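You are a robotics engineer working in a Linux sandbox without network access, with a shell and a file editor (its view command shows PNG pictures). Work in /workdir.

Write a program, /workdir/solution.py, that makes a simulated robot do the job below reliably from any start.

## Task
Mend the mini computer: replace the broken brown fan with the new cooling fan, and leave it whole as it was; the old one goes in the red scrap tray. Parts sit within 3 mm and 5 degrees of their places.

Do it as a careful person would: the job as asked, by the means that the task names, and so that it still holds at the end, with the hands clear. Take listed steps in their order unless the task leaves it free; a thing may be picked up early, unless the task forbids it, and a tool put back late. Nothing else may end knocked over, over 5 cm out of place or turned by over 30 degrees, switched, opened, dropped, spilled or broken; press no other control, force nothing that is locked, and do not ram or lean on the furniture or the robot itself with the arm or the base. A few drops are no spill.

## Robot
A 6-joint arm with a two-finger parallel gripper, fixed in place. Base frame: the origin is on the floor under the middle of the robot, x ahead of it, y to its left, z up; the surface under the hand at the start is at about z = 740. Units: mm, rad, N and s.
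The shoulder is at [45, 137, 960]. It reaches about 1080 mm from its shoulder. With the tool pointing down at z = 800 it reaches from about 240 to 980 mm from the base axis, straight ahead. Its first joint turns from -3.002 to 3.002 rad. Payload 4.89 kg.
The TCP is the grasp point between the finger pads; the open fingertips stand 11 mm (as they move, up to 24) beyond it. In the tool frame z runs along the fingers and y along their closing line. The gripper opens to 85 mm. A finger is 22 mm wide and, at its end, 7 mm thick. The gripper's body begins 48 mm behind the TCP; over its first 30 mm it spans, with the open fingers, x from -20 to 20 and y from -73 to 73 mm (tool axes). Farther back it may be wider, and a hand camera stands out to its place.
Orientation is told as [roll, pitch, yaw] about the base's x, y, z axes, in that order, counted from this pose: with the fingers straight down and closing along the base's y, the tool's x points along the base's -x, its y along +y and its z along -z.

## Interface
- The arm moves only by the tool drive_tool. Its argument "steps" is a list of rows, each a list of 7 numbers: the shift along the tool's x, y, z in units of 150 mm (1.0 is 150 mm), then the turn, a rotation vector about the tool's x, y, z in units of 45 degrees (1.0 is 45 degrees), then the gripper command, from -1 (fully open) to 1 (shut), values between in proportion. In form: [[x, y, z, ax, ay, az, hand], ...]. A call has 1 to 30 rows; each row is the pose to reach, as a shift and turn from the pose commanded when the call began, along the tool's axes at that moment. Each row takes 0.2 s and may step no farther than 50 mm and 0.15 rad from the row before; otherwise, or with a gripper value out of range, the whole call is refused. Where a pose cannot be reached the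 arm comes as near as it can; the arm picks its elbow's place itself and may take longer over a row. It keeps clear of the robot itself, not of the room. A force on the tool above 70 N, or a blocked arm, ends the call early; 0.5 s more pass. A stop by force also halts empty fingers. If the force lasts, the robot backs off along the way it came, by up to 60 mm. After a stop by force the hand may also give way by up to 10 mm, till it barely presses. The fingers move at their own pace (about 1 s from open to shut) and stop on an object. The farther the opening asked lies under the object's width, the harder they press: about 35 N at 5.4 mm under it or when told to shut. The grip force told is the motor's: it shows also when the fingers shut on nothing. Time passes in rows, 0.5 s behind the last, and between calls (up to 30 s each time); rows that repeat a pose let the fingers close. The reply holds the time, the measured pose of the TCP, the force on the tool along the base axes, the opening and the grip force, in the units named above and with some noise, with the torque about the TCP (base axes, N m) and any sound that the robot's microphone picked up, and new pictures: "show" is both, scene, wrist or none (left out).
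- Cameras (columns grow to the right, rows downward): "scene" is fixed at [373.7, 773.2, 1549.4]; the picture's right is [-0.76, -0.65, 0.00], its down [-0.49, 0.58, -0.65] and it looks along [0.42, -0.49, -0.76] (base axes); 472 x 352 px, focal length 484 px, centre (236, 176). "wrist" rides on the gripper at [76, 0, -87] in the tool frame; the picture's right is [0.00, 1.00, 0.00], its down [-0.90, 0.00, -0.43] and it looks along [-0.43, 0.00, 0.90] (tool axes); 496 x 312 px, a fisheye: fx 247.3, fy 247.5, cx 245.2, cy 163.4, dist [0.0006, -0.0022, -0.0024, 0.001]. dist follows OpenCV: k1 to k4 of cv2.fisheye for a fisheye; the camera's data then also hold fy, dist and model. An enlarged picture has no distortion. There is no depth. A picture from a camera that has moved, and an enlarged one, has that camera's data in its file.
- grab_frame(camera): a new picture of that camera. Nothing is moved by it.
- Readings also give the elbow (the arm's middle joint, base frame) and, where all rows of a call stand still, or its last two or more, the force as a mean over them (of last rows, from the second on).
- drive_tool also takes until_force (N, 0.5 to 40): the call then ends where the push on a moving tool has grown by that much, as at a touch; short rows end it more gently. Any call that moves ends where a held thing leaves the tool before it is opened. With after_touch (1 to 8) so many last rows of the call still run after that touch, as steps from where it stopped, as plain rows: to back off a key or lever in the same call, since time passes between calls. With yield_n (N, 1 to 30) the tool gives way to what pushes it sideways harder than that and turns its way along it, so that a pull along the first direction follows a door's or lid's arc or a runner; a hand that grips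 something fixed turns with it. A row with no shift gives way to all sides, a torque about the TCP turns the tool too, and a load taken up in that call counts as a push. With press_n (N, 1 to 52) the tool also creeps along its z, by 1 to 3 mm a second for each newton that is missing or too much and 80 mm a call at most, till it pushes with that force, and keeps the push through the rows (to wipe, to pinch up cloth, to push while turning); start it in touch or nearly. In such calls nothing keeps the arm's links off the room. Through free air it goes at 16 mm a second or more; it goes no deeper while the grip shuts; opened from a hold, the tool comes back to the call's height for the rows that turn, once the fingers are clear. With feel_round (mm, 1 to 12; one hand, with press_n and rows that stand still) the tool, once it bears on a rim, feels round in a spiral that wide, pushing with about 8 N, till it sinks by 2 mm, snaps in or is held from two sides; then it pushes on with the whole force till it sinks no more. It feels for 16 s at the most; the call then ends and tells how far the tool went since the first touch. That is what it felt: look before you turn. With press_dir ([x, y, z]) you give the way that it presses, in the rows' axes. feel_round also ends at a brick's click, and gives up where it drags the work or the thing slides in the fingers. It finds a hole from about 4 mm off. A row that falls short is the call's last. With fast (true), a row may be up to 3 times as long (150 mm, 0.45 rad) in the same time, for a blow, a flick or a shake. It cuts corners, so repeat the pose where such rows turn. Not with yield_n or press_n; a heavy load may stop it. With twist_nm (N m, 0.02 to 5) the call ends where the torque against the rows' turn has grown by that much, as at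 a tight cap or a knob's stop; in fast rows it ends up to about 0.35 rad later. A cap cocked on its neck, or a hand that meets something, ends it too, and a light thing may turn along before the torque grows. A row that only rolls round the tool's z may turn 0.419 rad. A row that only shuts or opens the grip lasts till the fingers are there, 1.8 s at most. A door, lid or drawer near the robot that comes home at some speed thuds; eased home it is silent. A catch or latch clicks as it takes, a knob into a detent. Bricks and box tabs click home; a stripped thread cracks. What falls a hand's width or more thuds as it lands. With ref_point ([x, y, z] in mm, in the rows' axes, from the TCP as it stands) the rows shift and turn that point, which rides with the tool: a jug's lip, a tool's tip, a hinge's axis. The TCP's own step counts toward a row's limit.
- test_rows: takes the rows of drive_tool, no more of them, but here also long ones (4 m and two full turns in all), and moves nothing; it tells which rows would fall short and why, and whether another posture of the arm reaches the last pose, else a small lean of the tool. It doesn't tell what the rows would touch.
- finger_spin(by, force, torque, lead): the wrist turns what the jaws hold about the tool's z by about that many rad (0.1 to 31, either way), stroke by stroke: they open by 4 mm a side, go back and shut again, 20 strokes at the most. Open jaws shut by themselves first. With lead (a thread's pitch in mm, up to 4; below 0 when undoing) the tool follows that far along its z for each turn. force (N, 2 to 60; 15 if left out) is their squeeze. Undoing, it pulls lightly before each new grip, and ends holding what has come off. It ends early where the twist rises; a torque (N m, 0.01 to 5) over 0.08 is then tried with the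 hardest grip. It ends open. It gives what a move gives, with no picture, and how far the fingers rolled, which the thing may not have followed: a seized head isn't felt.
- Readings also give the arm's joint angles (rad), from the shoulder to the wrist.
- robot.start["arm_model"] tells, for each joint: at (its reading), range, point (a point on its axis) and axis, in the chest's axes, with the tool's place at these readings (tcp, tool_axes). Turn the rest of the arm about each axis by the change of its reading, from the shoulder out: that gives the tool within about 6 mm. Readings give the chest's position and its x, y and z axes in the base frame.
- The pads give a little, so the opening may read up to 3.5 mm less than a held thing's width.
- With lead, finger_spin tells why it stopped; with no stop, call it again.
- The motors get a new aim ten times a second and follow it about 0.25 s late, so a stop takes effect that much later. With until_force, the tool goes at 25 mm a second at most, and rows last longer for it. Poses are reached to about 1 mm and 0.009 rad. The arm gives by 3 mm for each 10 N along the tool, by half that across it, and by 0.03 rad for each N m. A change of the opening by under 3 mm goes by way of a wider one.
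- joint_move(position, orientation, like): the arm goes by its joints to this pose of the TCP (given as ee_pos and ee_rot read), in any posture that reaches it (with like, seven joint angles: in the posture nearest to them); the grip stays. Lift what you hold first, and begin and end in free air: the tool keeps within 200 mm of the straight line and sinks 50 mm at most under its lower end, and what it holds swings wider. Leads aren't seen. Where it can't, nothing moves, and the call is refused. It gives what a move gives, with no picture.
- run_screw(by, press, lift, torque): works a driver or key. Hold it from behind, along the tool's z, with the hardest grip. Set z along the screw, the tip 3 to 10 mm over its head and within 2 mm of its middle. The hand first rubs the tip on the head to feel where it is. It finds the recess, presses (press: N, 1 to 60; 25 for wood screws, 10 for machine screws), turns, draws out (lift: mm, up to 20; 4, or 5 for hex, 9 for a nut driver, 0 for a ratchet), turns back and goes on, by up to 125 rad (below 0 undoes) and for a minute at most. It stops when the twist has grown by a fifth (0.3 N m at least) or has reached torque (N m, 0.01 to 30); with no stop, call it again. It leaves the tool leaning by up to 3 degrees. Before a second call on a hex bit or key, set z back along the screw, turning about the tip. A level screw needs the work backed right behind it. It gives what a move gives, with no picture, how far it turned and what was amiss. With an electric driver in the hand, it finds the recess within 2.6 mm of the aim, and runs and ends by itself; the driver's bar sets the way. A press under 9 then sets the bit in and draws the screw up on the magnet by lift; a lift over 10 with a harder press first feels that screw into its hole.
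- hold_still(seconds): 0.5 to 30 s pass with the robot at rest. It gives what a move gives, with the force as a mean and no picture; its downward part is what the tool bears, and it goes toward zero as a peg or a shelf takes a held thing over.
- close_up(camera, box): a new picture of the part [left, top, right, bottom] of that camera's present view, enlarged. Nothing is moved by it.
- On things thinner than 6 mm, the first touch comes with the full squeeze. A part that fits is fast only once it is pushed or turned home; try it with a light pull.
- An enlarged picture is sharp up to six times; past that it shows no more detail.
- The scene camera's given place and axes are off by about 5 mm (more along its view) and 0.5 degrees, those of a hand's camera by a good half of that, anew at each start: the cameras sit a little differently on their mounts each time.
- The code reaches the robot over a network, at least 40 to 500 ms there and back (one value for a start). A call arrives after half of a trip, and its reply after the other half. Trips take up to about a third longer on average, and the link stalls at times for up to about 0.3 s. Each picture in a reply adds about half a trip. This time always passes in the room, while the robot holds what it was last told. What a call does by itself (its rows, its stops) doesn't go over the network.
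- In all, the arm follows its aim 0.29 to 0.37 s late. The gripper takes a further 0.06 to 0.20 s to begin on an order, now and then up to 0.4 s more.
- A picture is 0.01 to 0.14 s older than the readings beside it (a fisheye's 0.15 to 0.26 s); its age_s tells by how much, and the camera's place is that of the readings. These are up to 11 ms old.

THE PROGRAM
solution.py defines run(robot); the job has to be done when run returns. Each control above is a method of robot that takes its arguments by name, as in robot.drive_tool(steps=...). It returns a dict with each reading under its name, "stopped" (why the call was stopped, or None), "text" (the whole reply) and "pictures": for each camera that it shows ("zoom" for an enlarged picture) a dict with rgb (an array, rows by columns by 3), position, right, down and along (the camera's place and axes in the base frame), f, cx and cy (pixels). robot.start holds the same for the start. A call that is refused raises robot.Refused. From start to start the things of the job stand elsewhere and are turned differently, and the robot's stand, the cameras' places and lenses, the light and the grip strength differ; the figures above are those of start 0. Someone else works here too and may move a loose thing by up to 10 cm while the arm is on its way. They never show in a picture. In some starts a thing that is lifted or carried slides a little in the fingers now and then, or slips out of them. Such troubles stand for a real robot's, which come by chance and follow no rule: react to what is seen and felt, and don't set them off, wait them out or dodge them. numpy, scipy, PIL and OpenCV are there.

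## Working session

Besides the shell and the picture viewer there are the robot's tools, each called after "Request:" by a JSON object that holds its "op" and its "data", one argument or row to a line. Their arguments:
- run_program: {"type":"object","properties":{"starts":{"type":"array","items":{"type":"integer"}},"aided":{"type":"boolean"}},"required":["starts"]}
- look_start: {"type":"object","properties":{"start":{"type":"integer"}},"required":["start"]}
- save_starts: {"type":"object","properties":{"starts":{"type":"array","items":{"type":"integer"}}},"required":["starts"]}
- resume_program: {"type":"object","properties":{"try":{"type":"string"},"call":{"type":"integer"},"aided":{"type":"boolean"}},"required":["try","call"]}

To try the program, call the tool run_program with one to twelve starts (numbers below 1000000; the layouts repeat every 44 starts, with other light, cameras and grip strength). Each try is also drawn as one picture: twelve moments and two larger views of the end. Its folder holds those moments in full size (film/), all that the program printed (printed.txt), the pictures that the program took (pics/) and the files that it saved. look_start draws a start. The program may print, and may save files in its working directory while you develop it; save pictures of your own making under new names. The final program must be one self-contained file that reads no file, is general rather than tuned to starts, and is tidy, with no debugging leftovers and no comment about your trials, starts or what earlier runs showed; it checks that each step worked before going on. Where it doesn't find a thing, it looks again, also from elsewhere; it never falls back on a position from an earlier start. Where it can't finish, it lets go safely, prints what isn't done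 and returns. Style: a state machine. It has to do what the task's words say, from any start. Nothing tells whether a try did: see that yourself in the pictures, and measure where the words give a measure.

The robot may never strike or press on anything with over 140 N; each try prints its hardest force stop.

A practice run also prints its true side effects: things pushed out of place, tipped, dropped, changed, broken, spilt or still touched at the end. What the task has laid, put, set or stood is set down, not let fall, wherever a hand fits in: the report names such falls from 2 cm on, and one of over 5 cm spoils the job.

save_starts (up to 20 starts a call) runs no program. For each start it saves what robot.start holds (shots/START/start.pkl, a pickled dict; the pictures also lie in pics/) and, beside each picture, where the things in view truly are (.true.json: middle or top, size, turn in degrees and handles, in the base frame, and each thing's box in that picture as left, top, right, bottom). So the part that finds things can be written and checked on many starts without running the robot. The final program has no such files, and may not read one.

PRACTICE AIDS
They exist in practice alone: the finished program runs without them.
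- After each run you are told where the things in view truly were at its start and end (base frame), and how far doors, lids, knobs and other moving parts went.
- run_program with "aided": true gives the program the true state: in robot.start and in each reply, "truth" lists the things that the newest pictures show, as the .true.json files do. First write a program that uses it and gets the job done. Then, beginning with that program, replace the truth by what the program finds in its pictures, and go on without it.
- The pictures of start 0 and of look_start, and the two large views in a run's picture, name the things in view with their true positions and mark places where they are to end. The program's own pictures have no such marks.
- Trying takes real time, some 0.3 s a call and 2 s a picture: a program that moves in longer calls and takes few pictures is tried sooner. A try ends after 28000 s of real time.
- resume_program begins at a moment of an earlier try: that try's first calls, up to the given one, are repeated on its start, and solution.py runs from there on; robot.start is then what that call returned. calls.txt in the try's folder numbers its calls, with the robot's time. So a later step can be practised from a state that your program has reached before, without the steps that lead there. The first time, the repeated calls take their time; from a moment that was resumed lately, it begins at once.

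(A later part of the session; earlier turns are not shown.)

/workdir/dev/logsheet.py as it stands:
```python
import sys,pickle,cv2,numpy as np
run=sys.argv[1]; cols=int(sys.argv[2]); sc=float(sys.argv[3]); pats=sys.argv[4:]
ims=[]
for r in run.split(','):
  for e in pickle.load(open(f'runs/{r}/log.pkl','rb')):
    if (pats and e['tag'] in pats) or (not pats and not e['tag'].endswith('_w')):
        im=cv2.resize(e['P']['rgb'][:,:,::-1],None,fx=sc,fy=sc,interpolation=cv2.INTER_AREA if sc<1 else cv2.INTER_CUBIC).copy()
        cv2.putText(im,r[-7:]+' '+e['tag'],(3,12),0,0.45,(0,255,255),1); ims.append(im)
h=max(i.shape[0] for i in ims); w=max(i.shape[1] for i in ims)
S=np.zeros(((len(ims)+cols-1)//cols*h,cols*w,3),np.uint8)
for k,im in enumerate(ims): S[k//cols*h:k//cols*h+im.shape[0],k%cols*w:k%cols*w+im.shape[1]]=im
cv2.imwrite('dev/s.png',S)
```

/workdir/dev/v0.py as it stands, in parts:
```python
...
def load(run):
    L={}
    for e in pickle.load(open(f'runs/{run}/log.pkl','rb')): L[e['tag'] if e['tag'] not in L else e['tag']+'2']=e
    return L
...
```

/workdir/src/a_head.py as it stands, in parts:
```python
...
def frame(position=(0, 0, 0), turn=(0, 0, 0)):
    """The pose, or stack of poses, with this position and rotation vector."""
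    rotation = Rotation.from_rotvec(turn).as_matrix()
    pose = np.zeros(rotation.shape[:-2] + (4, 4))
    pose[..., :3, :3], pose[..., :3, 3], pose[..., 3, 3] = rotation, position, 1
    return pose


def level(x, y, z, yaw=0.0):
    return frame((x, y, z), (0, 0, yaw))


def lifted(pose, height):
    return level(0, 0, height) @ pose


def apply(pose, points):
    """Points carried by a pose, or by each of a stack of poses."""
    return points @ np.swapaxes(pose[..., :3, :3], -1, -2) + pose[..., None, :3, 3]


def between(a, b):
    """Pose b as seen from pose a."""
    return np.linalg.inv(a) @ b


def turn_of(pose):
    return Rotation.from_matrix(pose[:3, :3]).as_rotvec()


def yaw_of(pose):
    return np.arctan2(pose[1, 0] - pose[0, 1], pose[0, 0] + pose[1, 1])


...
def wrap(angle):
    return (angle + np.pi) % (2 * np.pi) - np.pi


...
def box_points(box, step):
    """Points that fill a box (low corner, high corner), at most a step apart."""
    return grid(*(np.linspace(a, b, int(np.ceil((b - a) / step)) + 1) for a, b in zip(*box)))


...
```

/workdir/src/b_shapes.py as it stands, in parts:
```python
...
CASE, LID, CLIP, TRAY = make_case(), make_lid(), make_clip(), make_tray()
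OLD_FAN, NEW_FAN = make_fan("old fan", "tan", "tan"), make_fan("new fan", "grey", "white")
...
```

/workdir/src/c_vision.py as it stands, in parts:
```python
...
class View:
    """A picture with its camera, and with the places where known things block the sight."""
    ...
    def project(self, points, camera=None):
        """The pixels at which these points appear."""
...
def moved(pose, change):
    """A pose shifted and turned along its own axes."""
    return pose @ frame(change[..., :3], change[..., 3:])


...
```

View /workdir/dev/s.png

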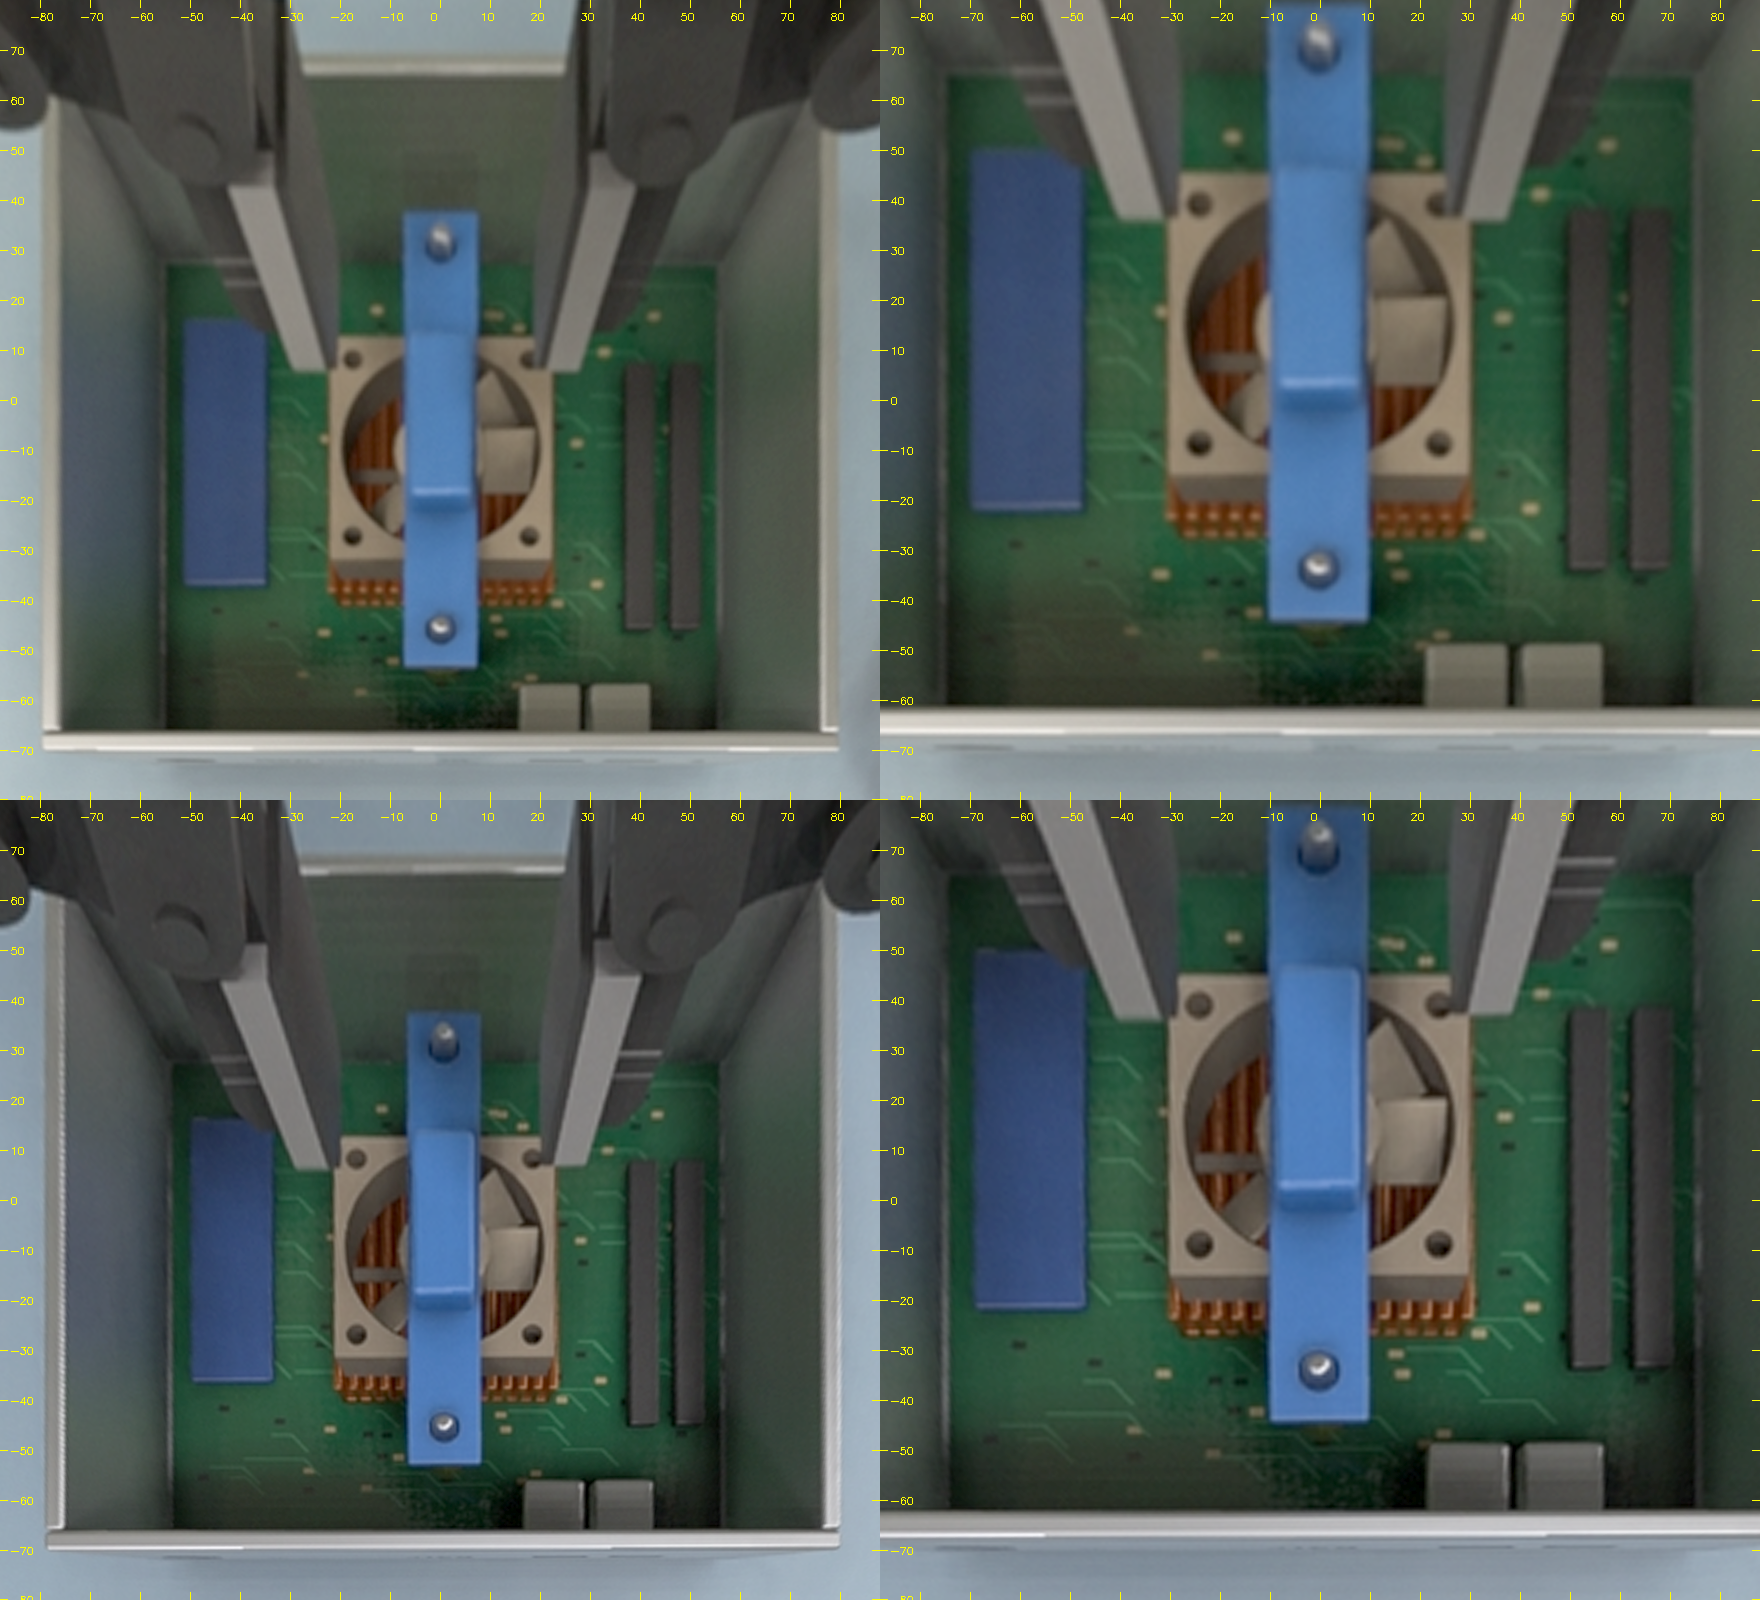

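```bash
cd /workdir && cat > src/d_arm.py <<'E'
# --------------------------------------------------------------------------------------------- arm

BASE_AXIS = np.array([60.0, 0.0, 0.0])
WRIST_OFFSET = 134.0
HAND_TO_TOOL = np.array([-1.0, 1.0, -1.0])


class Trouble(Exception):
    """A step did not go as planned."""


def polar(pose):
    """Radius, azimuth, height, the wrist's twist from its middle, and the lean of a hand pose."""
    x, y, z = pose[:3, 3] - BASE_AXIS
    radius, azimuth, yaw = np.hypot(x, y), np.arctan2(y, x), yaw_of(pose)
    twist = wrap(yaw - azimuth + np.arcsin(min(WRIST_OFFSET / radius, 1)))
    return np.array([radius, azimuth, z, twist, *turn_of(between(level(0, 0, 0, yaw), pose))[:2]])


def from_polar(radius, azimuth, z, twist=0.0, roll=0.0, pitch=0.0):
    yaw = azimuth - np.arcsin(WRIST_OFFSET / radius) + twist
    position = BASE_AXIS + (radius * np.cos(azimuth), radius * np.sin(azimuth), z)
    return level(*position, yaw) @ frame(turn=(roll, pitch, 0))


def headroom(pose):
    """How much higher the arm can bring the hand from this pose."""
    x, y, z = apply(pose, np.array([[0, 0, 242.0]]))[0] - BASE_AXIS
    out = np.sqrt(max(x * x + y * y - WRIST_OFFSET ** 2, 0)) - 100
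    return 960 + np.sqrt(max(815.5 ** 2 - out ** 2, 0)) - z


def at_height(pose, z):
    """The pose at this height, or as high as the arm reaches there."""
    return lifted(pose, min(z - pose[2, 3], headroom(pose)))


class Arm:
    """Moves the hand and keeps track of its commanded pose, from which the rows are counted."""

    def __init__(self, robot):
        self.robot, self.reading = robot, robot.start
        self.aim, self.grip, self.sounds = self.pose, -1.0, ""

    @property
    def pose(self):
        return frame(self.reading["ee_pos"], Rotation.from_euler("xyz", self.reading["ee_rot"]).as_rotvec())

    @property
    def opening(self):
        return self.reading["opening"]

    def note(self, reading):
        self.reading = reading
        self.sounds += str(reading.get("heard") or "")

    def drive(self, poses, **options):
        """Run rows through these poses; gives the reason why they were stopped, if they were."""
        steps = [between(self.aim, pose) for pose in poses]
        rows = [[*(HAND_TO_TOOL * s[:3, 3] / 150), *(HAND_TO_TOOL * turn_of(s) * 4 / np.pi), self.grip] for s in steps]
        self.note(self.robot.drive_tool(steps=np.array(rows).tolist(), **options))
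        self.aim = poses[-1]
        return self.reading["stopped"]

    def regain_aim(self):
        """After a stop the commanded pose is unknown; a joint move to a given pose fixes it again."""
        self.aim = self.pose
        self.note(self.robot.joint_move(position=self.reading["ee_pos"], orientation=self.reading["ee_rot"],
                                        like=self.reading["joint angles"]))

    def move(self, goal, step=40.0):
        """Go through free air round the base, starting and ending gently."""
        start, end = polar(self.aim), polar(goal)
        change = abs(end - start)
        length = np.linalg.norm([change[0], change[1] * max(start[0], end[0]), change[2]])
        turn = abs(wrap(yaw_of(goal) - yaw_of(self.aim))) if change[3] < 1.5 else change[1] + change[3]
        count = int(1.5 * max(length / step, (turn + change[4:].sum()) / 0.13)) + 2
        if count > 28:
            self.move(from_polar(*(start + end) / 2), step)
            self.move(goal, step)
            return
        shares = [s * s * (3 - 2 * s) for s in np.arange(1, count) / count]
        stopped = self.drive([from_polar(*start + s * (end - start)) for s in shares] + [goal] * 3)
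        if stopped:
            self.regain_aim()
            raise Trouble(stopped)

    def feel(self, goal, force, step=2.0):
        """Go slowly and straight to a pose; true if something was touched with this force on the way."""
        start = self.aim
        change = np.r_[between(start, goal)[:3, 3], turn_of(between(start, goal))]
        length = np.linalg.norm(change[:3])
        count = min(int(max(length / step, np.linalg.norm(change[3:]) / 0.02)) + 1, 30)
        stopped = self.drive([moved(start, change * k / count) for k in range(1, count + 1)], until_force=force)
        if stopped:
            self.aim = moved(start, change * (between(start, self.pose)[:3, 3] @ change[:3]) / max(length ** 2, 1e-6))
        return bool(stopped)

    def open_to(self, width):
        grip = float(np.clip(1 - 2 * width / 85, -1, 1))
        if grip != self.grip:
            self.grip = grip
            self.drive([self.aim])


E
cat > dev/x1.py <<'E'
import pickle
NAME={'lid':'vented lid','clip':'blue fan clip','old fan':'broken brown fan','new fan':'cooling fan','tray':'red scrap tray','case':'mini computer case'}
def run(robot):
    a=Arm(robot); log=[]; TR={}
    def upd(r):
        for t in r.get('truth',[]) or []:
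            if 'centre' in t: TR[t['name']]=t
    upd(robot.start)
    cam=between(a.pose,View(robot.start['pictures']['wrist']).told); lens=robot.start['pictures']['wrist']
    def T(sh):
        t=TR[NAME[sh.name]]; return level(*t['centre'],np.radians(t['yaw'])+(np.pi/2 if sh is CLIP else 0))
    def pic(tag,pose=None,half=None):
        if pose is None: r=robot.grab_frame(camera='wrist')
        else:
            u=View(lens).project(apply(pose,box_points([-np.array(half),np.array(half)],30)),a.pose@cam); lo=u.min(0).clip(0,[496,312]); hi=u.max(0).clip(0,[496,312])
            r=robot.close_up(camera='wrist',box=[int(b) for b in (*lo,*hi)])
        upd(r); H=a.pose; log.append(dict(tag=tag,P=list(r['pictures'].values())[0],ee=(H[:3,3],H[:3,:3]@np.diag([-1.,1,-1])),truth=dict(TR),o=a.opening))
    def err(tag): e=between(a.aim,a.pose); print('%-12s'%tag,a.reading['time'],np.round(e[:3,3],2),np.round(turn_of(e),4),a.reading['wrist_force'],a.opening,a.sounds,(a.reading['stopped'] or '')[:60]); a.sounds=''
    def mv(p,step=40): a.move(p,step); err('move')
    def comfy(p,k=2): return min((p@level(0,0,0,2*np.pi*i/k) for i in range(k)),key=lambda q:abs(polar(q)[3]))
    def H(p,z): return at_height(p,z)
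    try:
        c=T(CASE); r,az=polar(c)[:2]
        mv(from_polar(450,az,1020)); pic('near'); mv(from_polar(680,az,1020)); pic('survey')
        c=T(CASE); lid=comfy(T(LID)); q=polar(lid)
        for tag,p in (('lidA',H(level(*from_polar(r-50,az,0)[:3,3],yaw_of(comfy(lid@level(0,0,0,np.pi/2)))),900)),('lidB',H(level(*from_polar(r-70,az,0)[:3,3],yaw_of(lid)),890)),('vented lid',H(lid,860))):
            mv(p); pic(tag,lid,[90,80,12])
        def pick(p,z,w,up):
            mv(H(p,850)); a.open_to(w); a.feel(H(p,z),6,3); err('down'); a.open_to(0); err('shut'); mv(H(p,z+10),3); mv(H(p,up),15)
        def put(p,z,w):
            mv(H(p,a.aim[2,3]),25); mv(H(p,z+10),20); a.feel(H(p,z-8),4); err('touch'); a.open_to(w); err('open'); a.feel(H(p,z+30),10); err('up'); a.regain_aim(); err('regain');  mv(H(p,850))
        pick(lid,828,58,848); lp=level(*from_polar(500,az+.15,0)[:3,3],yaw_of(lid)); put(lp,775,58)
        cl=comfy(c@level(0,0,0,np.pi/2)); mv(H(cl,850)); pic('x',c,[90,80,30]); pick(comfy(T(CLIP)),810,32,842)
        cp=from_polar(560,az-.3,0); put(cp,769,32); a.open_to(85)
        for k,(tw,pt) in enumerate(((0,0),(1.57,0),(1.57,-.5),(0,-.5),(-1.57,-.5))):
            p=lifted(cp,747.5); mv(p@level(0,0,0,tw)@frame(turn=(0,pt,0))@level(0,0,90)); pic(f'clip{k}',p,[55,12,8])
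        mv(H(cp,850)); mv(H(cl,850)); pic('x',c,[90,80,30]); pick(comfy(T(CASE)@level(0,0,0,np.pi/2)),789,64,836); put(comfy(T(TRAY)),767,62); a.open_to(85)
        c=T(CASE)
        for k in range(4):
            p=c@level(0,0,0,k*np.pi/2)
            if abs(polar(p)[3])>2.9: p=p@level(0,0,0,-.3*np.sign(polar(p)[3]))
            mv(H(a.aim,850)); mv(H(p,850)); pic(f'case{k}',c,[85,75,30]); pic(f'in{k}',c@level(0,0,-15),[72,52,5]); pic(f'sink{k}',c,[32,48,5])
        f=comfy(T(NEW_FAN),4); mv(H(cl,850)); mv(H(f,850))
        for k,(tw,pt) in enumerate(((0,0),(0,-.5),(.78,-.5))):
            mv(f@level(0,0,0,tw)@frame(turn=(0,pt,0))@level(0,0,90)); pic(f'fan{k}',f,[30,30,8])
    finally: pickle.dump(log,open('log.pkl','wb'))
E
cat src/a_head.py src/b_shapes.py src/c_vision.py src/d_arm.py dev/x1.py > solution.py; python3 - <<'E'
import json,glob,numpy as np
for i in range(44):
    T={t['name']:t for t in json.load(open(glob.glob(f'/workdir/shots/{i}/pics/*scene.true.json')[0]))['things'] if 'centre' in t}
    c=T['mini computer case']['centre']; print(i,int(np.hypot(c[0]-60,c[1])),end='; ')
E
```

```text
0 893; 1 905; 2 652; 3 820; 4 764; 5 795; 6 808; 7 838; 8 665; 9 719; 10 914; 11 839; 12 818; 13 734; 14 762; 15 842; 16 740; 17 910; 18 834; 19 703; 20 865; 21 786; 22 760; 23 696; 24 907; 25 877; 26 726; 27 817; 28 853; 29 717; 30 784; 31 655; 32 775; 33 824; 34 835; 35 838; 36 707; 37 838; 38 861; 39 760; 40 793; 41 856; 42 797; 43 908; 
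```

Request:
{"op": "run_program", "data": {
  "starts": [9,23],
  "aided": true
}}

```text
start 9: the program ran to its end; ended at 208 s after 97 calls; force stops 0; side effects: none; picture: runs/010_start9/film.png
truly, at the start (base frame, mm): mini computer case middle [495.0, 573.0, 770.0], turned -115.0 degrees; cooling fan middle [533.0, 400.0, 747.0], turned 80.0 degrees; vented lid middle [495.0, 573.0, 805.0], turned -115.0 degrees; red scrap tray top [697.0, 443.0, 744.0], turned -81.0 degrees
truly, at the end (base frame, mm): mini computer case middle [495.0, 573.0, 770.0], turned -115.0 degrees; cooling fan middle [533.0, 400.0, 747.0], turned 80.0 degrees; blue fan clip middle [516.0, 326.0, 747.0], turned -68.0 degrees; vented lid middle [299.0, 439.0, 752.0], turned -115.0 degrees; broken brown fan middle [697.0, 442.0, 751.0], turned 9.0 degrees; red scrap tray top [697.0, 443.0, 744.0], turned -81.0 degrees; red scrap tray middle [697.0, 443.0, 752.0], turned -81.0 degrees
2 -0.08] [ 0.0006 -0.001   0.001 ] [-0.7, -0.4, 0.6] 85.4  
move         110.8 [0.23 0.29 0.1 ] [ 0.     -0.002   0.0022] [-0.5, -0.3, 0.0] 85.4  
move         114.4 [-0.5   1.31 -0.6 ] [0.     0.     0.0003] [-0.5, 0.3, -0.7] 85.4  
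move         116.0 [-0.37  1.26 -0.6 ] [0.     0.     0.0003] [0.1, -0.3, 0.3] 85.4  
down         122.3 [-0.04  0.31  0.2 ] [0.     0.     0.0003] [-0.2, -0.4, 0.5] 64.4  
shut         124.5 [0.01 0.22 0.3 ] [ 0.     -0.002   0.0003] [-0.1, -0.2, 0.2] 50.0  
move         127.0 [0.09 0.04 0.5 ] [0.     0.     0.0003] [0.5, 0.3, -0.9] 50.0  
move         129.1 [-0.7   0.56 -0.6 ] [0.     0.     0.0003] [-0.3, 0.1, -1.2] 50.0  
move         137.0 [-1.94 -0.1   0.  ] [ 0.003  -0.     -0.0019] [-0.6, 0.0, -0.7] 50.0  
move         139.3 [-0.87  0.24  0.8 ] [ 0.003  -0.     -0.0019] [-0.2, -0.5, -0.3] 50.0  
touch        141.7 [-0.36 -0.35  0.  ] [ 0.002  -0.     -0.0019] [-0.6, -0.9, 0.1] 50.0  stopped in row 9: the force on the tool changed by as much a
open         143.0 [-0.86  0.34 -0.1 ] [ 0.003  -0.     -0.0019] [0.3, -0.5, 0.6] 62.0  
up           146.7 [-0.88 -0.47 -0.1 ] [ 0.002  -0.     -0.0019] [-0.4, 0.7, -0.2] 62.0  
regain       147.6 [ 0.02  0.1  -0.2 ] [ 0.001 -0.    -0.   ] [0.0, 0.3, -0.2] 62.0  
move         149.4 [ 2.88 -0.35  1.4 ] [ 0.003  -0.     -0.0019] [1.0, 0.2, -0.2] 62.0  
move         152.4 [ 2.88 -0.35  1.4 ] [ 0.003  -0.     -0.0019] [0.3, 0.2, 0.0] 84.7  
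move         165.5 [ 0.01  0.45 -0.2 ] [ 0.002  -0.004   0.0021] [0.1, 0.2, 0.0] 84.7  
move         167.3 [ 0.01  0.45 -0.2 ] [ 0.002  -0.004   0.0021] [0.7, -0.3, 0.4] 84.7  
move         172.5 [-0.51 -0.79  1.3 ] [ 0.      0.002  -0.0017] [0.0, 0.2, -1.4] 84.7  
move         174.3 [-0.51 -0.79  1.3 ] [ 0.      0.002  -0.0017] [-0.5, -0.2, 0.2] 84.7  
move         179.4 [ 0.24  0.66 -0.7 ] [ 0.002   0.002  -0.0035] [-0.2, 0.2, -0.2] 84.7  
move         181.2 [ 0.24  0.66 -0.7 ] [ 0.002   0.002  -0.0035] [0.2, -0.4, -0.5] 84.7  
move         186.4 [-0.04  0.31 -0.2 ] [ 0.004  -0.     -0.0013] [0.1, -0.4, 0.4] 84.7  
move         196.9 [-0.69 -0.65  0.3 ] [ 0.002  -0.     -0.0037] [-0.4, 0.3, -0.7] 84.7  
move         199.9 [0.98 0.78 0.5 ] [ 0.004  -0.002  -0.0055] [0.2, -0.7, 0.6] 84.7  
move         201.4 [-0.27  0.36 -0.2 ] [ 0.004  -0.002  -0.0055] [-0.3, 0.9, 0.2] 84.7  
move         204.0 [-0.97  1.05  0.32] [ 0.0038  0.001  -0.0004] [0.0, 0.7, 0.1] 84.7  
move         207.5 [1.02 0.55 0.37] [-0.0017  0.003   0.0005] [0.0, 0.0, 0.8] 84.7

start 23: the program ran to its end; ended at 213 s after 96 calls; force stops 0; side effects: none; picture: runs/010_start23/film.png
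truly, at the start (base frame, mm): mini computer case middle [573.0, 471.0, 770.0], turned -82.0 degrees; cooling fan middle [718.0, 319.0, 747.0], turned -81.0 degrees; vented lid middle [573.0, 471.0, 805.0], turned -82.0 degrees; red scrap tray top [621.0, 173.0, 744.0], turned -98.0 degrees; red scrap tray middle [621.0, 173.0, 752.0], turned -98.0 degrees
truly, at the end (base frame, mm): mini computer case middle [573.0, 471.0, 770.0], turned -82.0 degrees; cooling fan middle [749.0, 245.0, 747.0], turned -64.0 degrees; blue fan clip middle [559.0, 241.0, 766.0], turned -77.0 degrees; vented lid middle [373.0, 389.0, 752.0], turned -82.0 degrees; broken brown fan middle [623.0, 172.0, 751.0], turned -9.0 degrees; red scrap tray top [623.0, 173.0, 744.0], turned -99.0 degrees; red scrap tray middle [623.0, 173.0, 752.0], turned -99.0 degrees; computer leaflet middle [950.0, 368.0, 873.0], turned -110.0 degrees
32] [ 0.0019 -0.003   0.0034] [-0.1, -0.2, -0.6] 85.2  
move         112.2 [-0.42  0.48 -0.1 ] [-0.002  -0.002  -0.0041] [0.4, 0.7, 0.3] 85.2  
move         115.6 [ 0.59  1.33 -0.5 ] [ 0.     -0.001   0.0014] [-0.2, 0.7, -0.1] 85.2  
move         117.7 [ 0.68  1.22 -0.5 ] [ 0.     -0.001   0.0014] [0.1, 0.1, 0.0] 85.2  
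down         124.2 [ 0.58 -0.18  0.5 ] [ 0.     -0.001   0.0014] [0.3, 0.4, 0.4] 64.3  
shut         126.6 [ 0.59 -0.08  0.7 ] [ 0.     -0.001   0.0014] [0.7, -0.6, -0.6] 50.0  
move         129.2 [-0.24  0.44  0.3 ] [ 0.     -0.001   0.0014] [0.3, 0.7, -0.1] 50.0  
move         131.5 [ 0.76 -0.31  0.4 ] [ 0.     -0.001   0.0014] [0.1, 0.7, 0.0] 50.0  
move         138.2 [ 0.57 -0.42  0.  ] [-0.     -0.003  -0.0057] [0.6, -0.3, -0.3] 50.0  
move         140.6 [ 0.72 -0.09 -0.7 ] [-0.     -0.003  -0.0057] [-0.2, 0.1, -0.6] 50.0  
touch        142.8 [-0.26  0.36  0.  ] [-0.     -0.003  -0.0057] [0.0, 0.4, 0.0] 50.0  stopped in row 7: the force on the tool changed by as much a
open         144.3 [-0.24  0.27  0.  ] [ 0.     -0.004   0.0033] [-0.5, -1.1, 0.8] 62.2  
up           148.1 [-0.58 -0.19  0.  ] [ 0.     -0.004   0.0033] [-0.2, -0.1, 0.8] 62.2  
regain       149.2 [-0.02  0.1  -0.2 ] [ 0. -0.  0.] [0.0, -0.2, -0.2] 62.2  
move         151.1 [ 0.26 -0.97  0.1 ] [ 0.     -0.004   0.0033] [0.4, 0.2, 0.1] 62.2  
move         154.2 [ 0.16 -0.99  0.1 ] [ 0.     -0.004   0.0033] [-1.5, -0.1, 0.1] 85.3  
move         165.9 [ 0.17 -0.23  0.1 ] [-0.     -0.001  -0.0018] [1.2, -0.2, -0.9] 85.3  
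move         168.5 [ 0.17 -0.23  0.1 ] [-0.     -0.001  -0.0018] [-0.9, -0.3, -0.3] 85.3  
move         173.7 [ 0.2  -0.73  0.4 ] [ 0.002  -0.002   0.0004] [0.0, 0.4, -0.1] 85.3  
move         176.4 [ 0.2  -0.73  0.4 ] [ 0.002  -0.002   0.0004] [-0.3, -0.5, 0.0] 85.3  
move         181.7 [ 0.07  0.5  -0.1 ] [ 0.004  -0.     -0.0034] [0.0, 0.0, -0.1] 85.3  
move         184.4 [ 0.17  0.48 -0.1 ] [ 0.004  -0.     -0.0034] [1.0, 0.2, 0.3] 85.3  
move         189.6 [ 0.31  0.76 -0.5 ] [-0.    -0.004 -0.002] [-0.3, 0.2, -0.4] 85.3  
move         201.1 [0.08 0.59 0.9 ] [-0.      0.001   0.0004] [0.0, 1.4, -0.6] 85.3  
move         204.4 [-0.47  0.88 -1.4 ] [0.003  0.004  0.0019] [0.2, 0.1, 0.2] 85.3  
move         206.0 [ 0.23  0.17 -1.4 ] [0.003  0.004  0.0019] [-0.1, 0.2, -0.9] 85.3  
move         209.0 [-0.65  0.73 -0.2 ] [-0.0001  0.003   0.0034] [0.6, 0.6, 0.0] 85.3  
move         212.8 [-0.7   0.98 -0.74] [-0.001   0.001  -0.0018] [0.3, 0.0, -1.2] 85.3
```

```bash
cd /workdir && for s in 9 23; do sed -n 1,34p runs/010_start$s/printed.txt | cut -c1-125; done
```

```text
move         3.5 [0.87 0.71 0.9 ] [-0.003   0.     -0.0011] [0.7, 0.5, -0.3] 85.2  
move         6.8 [ 1.   -1.03 -1.6 ] [-0.002  -0.002  -0.0041] [-0.2, 0.3, -0.1] 85.2  
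move         11.0 [-0.32  0.76 -0.5 ] [-0.003  -0.      0.0013] [-0.2, -0.6, -0.3] 85.2  
move         16.2 [-0.16  0.23 -0.2 ] [-0.002  -0.      0.0015] [-0.2, -0.2, -0.1] 85.2  
move         18.2 [-0.39  0.37 -2.5 ] [-0.002  -0.      0.0015] [0.7, -0.8, -1.1] 85.2  
move         19.9 [ 0.72  0.11 -1.  ] [-0.002  -0.      0.0015] [0.2, 0.6, 1.1] 85.2  
down         23.7 [-0.06  1.08 -0.2 ] [-0.002  -0.      0.0015] [0.0, -0.4, 0.4] 58.4  
shut         25.7 [-0.27 -0.13  0.  ] [-0.004  -0.      0.0015] [2.1, -5.2, 2.1] 40.0  
move         28.2 [0.09 0.04 0.6 ] [-0.004  -0.      0.0015] [0.8, 0.7, -0.9] 40.0 pop 
move         30.0 [ 0.05  0.13 -0.3 ] [-0.004  -0.      0.0015] [-0.2, -0.2, -1.3] 40.0  
move         34.3 [-0.46 -0.08 -0.8 ] [-0.002   0.002   0.0015] [0.2, -0.3, -1.3] 40.0  
move         36.6 [ 1.12  0.33 -0.7 ] [-0.002   0.002   0.0015] [0.4, 0.4, -0.1] 40.0  
touch        38.9 [0.23 0.57 0.  ] [-0.004  -0.      0.0015] [1.0, 0.3, -0.5] 40.0  stopped in row 8: the force on the tool c
open         40.2 [0.23 0.57 0.  ] [-0.004  -0.      0.0015] [-0.5, 0.6, -0.2] 58.3  
up           44.1 [ 0.12 -0.14 -0.2 ] [-0.004  -0.      0.0015] [0.4, -0.2, 0.2] 58.3  
regain       45.0 [ 0. -0.  0.] [0. 0. 0.] [0.4, -0.4, 0.1] 58.3  
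move         46.8 [-1.09 -0.15 -2.1 ] [-0.004  -0.      0.0015] [0.5, 0.4, -0.3] 58.3  
move         52.1 [-0.91 -0.65 -0.5 ] [-0.002   0.002   0.0003] [-0.1, 0.8, -0.8] 58.3  
move         53.7 [-0.91 -0.65 -0.5 ] [-0.002   0.002   0.0013] [0.1, -0.3, -0.7] 58.3  
down         58.8 [-0.26  0.32 -0.7 ] [-0.002   0.002   0.0003] [-0.6, 0.3, 0.1] 32.4  
shut         60.3 [-0.33 -0.48 -0.7 ] [-0.003   0.002   0.0023] [-1.1, -2.2, -0.4] 12.8  
move         62.8 [ 0.45  0.21 -0.2 ] [-0.002   0.002   0.0003] [0.4, 1.2, 0.3] 12.8 pop 
move         64.7 [-0.34  0.5   0.5 ] [-0.002   0.002   0.0003] [-0.8, 0.3, 0.6] 12.8  
move         69.5 [-0.03 -0.9   0.  ] [ 0.002  -0.002   0.0002] [0.4, 0.4, 0.2] 12.8  
move         71.8 [ 0.49  0.94 -0.1 ] [ 0.002  -0.002   0.0002] [-0.1, -0.1, -0.5] 12.8  
touch        74.1 [-0.16 -0.41  0.  ] [0.002  0.     0.0022] [0.4, -1.1, 0.5] 12.8  stopped in row 9: the force on the tool c
open         75.4 [-0.25 -0.38  0.  ] [0.002  0.     0.0002] [0.4, -1.1, 0.7] 31.9  
up           79.4 [-0.01 -0.04  1.6 ] [0.002  0.     0.0002] [0.6, -0.2, 1.0] 31.9  
regain       80.3 [-0.11  0.26 -0.2 ] [-0.     0.     0.002] [-0.6, -0.2, -0.3] 31.9  
move         82.0 [ 1.29 -1.1  -0.5 ] [0.002  0.     0.0022] [0.0, 0.0, 0.4] 31.9  
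move         85.3 [ 0.23 -1.32 -0.6 ] [0.002  0.     0.0022] [-0.5, -0.4, -0.8] 85.4  
move         90.5 [0.22 0.13 0.  ] [ 0.002  -0.002   0.0002] [-0.1, 0.3, -0.9] 85.4  
move         93.2 [-0.37  0.69  0.9 ] [0.0015 0.002  0.0028] [0.0, -0.3, 0.0] 85.4  
move         98.8 [-0.45 -0.28 -0.31] [ 0.0026 -0.001   0.001 ] [-0.1, -0.1, -0.3] 85.4  
move         2.6 [-2.06  0.26 -1.1 ] [ 0.004   0.002  -0.0024] [0.1, 0.2, -0.6] 85.2  
move         6.2 [ 0.93 -1.37 -1.2 ] [0.003  0.002  0.0016] [0.0, -0.1, 0.1] 85.2  
move         9.0 [ 0.4  -0.24 -1.8 ] [ 0.004   0.005  -0.0016] [-0.2, -0.5, -0.4] 85.2  
move         14.7 [ 0.13 -0.08  0.  ] [ 0.004  -0.002   0.0016] [1.0, 0.0, 0.8] 85.2  
move         17.1 [-0.5   0.07 -0.3 ] [0.     0.     0.0016] [0.0, -0.2, -0.5] 85.2  
move         19.1 [-0.42 -0.14  1.  ] [0.     0.     0.0016] [0.5, 0.3, 0.7] 85.2  
down         23.4 [-0.1  -0.69 -0.8 ] [0.     0.     0.0016] [-0.6, -0.4, -0.1] 58.5  
shut         25.5 [-0.08 -0.59 -0.8 ] [0.002  0.     0.0016] [-0.3, -1.6, 1.9] 40.0 pop 
move         28.2 [-0.54 -0.23  0.3 ] [0.002  0.     0.0016] [-0.1, 0.0, -0.7] 40.0  
move         30.0 [-0.03 -0.2   0.  ] [0.002  0.     0.0016] [-0.2, -1.0, -1.0] 40.0  
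move         34.3 [-0.91 -0.74 -0.1 ] [0.002  0.     0.0016] [-0.3, -0.3, -1.5] 40.0  
move         36.8 [0.14 0.22 0.7 ] [0.002  0.     0.0016] [0.8, 0.2, -2.2] 40.0  
touch        39.3 [-0.08  0.15  0.  ] [0.     0.     0.0016] [-1.2, -0.4, 0.0] 40.0  stopped in row 9: the force on the tool 
open         40.8 [-0.18  0.17  0.  ] [0.     0.     0.0016] [-0.2, -0.4, 0.7] 58.4  
up           44.9 [ 0.11 -0.68 -1.5 ] [0.     0.     0.0016] [-0.3, 0.7, -0.3] 58.4  
regain       45.9 [-0.08  0.11 -0.1 ] [0. 0. 0.] [-0.3, -0.4, -0.3] 58.4  
move         47.7 [0.68 1.26 1.  ] [0.     0.     0.0016] [1.2, -0.1, -0.4] 58.4  
move         53.0 [-0.26  1.05  0.5 ] [-0.002   0.002   0.0034] [0.0, -0.4, 0.0] 58.4  
move         54.9 [-0.26  1.05  0.5 ] [-0.002   0.002   0.0034] [0.1, 0.2, 0.1] 58.4  
down         60.0 [ 0.19 -0.83 -0.3 ] [-0.002   0.002   0.0034] [-0.1, 0.4, -0.3] 32.3  
shut         61.7 [-0.13  0.52  0.  ] [0.001  0.002  0.0034] [0.0, 3.9, 0.1] 13.4  
move         64.3 [-0.78 -0.5  -0.2 ] [-0.002   0.001   0.0034] [0.8, 0.7, 0.5] 13.4 pop 
move         66.4 [-0.78 -0.5  -0.2 ] [-0.002   0.001   0.0034] [-0.3, 0.4, -0.6] 13.4  
move         70.9 [-0.87 -0.75  0.1 ] [ 0.002  -0.002  -0.0041] [0.7, -0.2, 0.2] 13.4  
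move         73.3 [ 5.00e-01 -1.00e-02  1.27e+01] [-0.002  -0.016  -0.0031] [-5.8, -1.0, 32.4] 13.4  
touch        74.6 [ 1.58 -0.23  0.  ] [-0.002  -0.014  -0.0031] [1.5, 0.8, 4.9] 13.2  stopped in row 3: the force on the tool
open         76.9 [ 1.46 -0.31  0.1 ] [-0.003  -0.014  -0.0031] [-0.6, -0.3, -0.4] 32.1  
up           78.5 [-0.26  0.24 -0.8 ] [-0.003   0.     -0.0041] [0.6, -0.8, 1.3] 32.5  
regain       79.6 [ 0.   0.  -0.1] [-0.  0. -0.] [-0.2, -0.3, 0.7] 32.5  
move         81.4 [-1.17 -1.71  0.6 ] [-0.003   0.     -0.0041] [0.4, -0.2, 0.4] 32.5  
move         84.9 [ 0.07 -0.64 -0.2 ] [-0.003   0.     -0.0001] [-0.4, 0.1, 0.4] 85.2  
move         90.5 [-0.66 -0.68  0.3 ] [-0.002  -0.      0.0009] [-1.1, 0.1, -0.3] 85.2  
move         93.5 [ 1.23 -0.42  0.15] [ 0.0024 -0.001   0.0008] [-0.1, 0.4, -0.1] 85.2  
move         99.5 [ 0.36  0.91 -0.52] [0.0024 0.001  0.0008] [-0.7, -0.2, 0.2] 85.2  
```

```bash
cd /workdir && python3 dev/logsheet.py 010_start9 5 0.72 in0 in1 sink0 sink1 sink2 clip0 clip1 clip2 clip3 clip4 fan0 fan1 fan2 near survey
```

```text
(no output)
```

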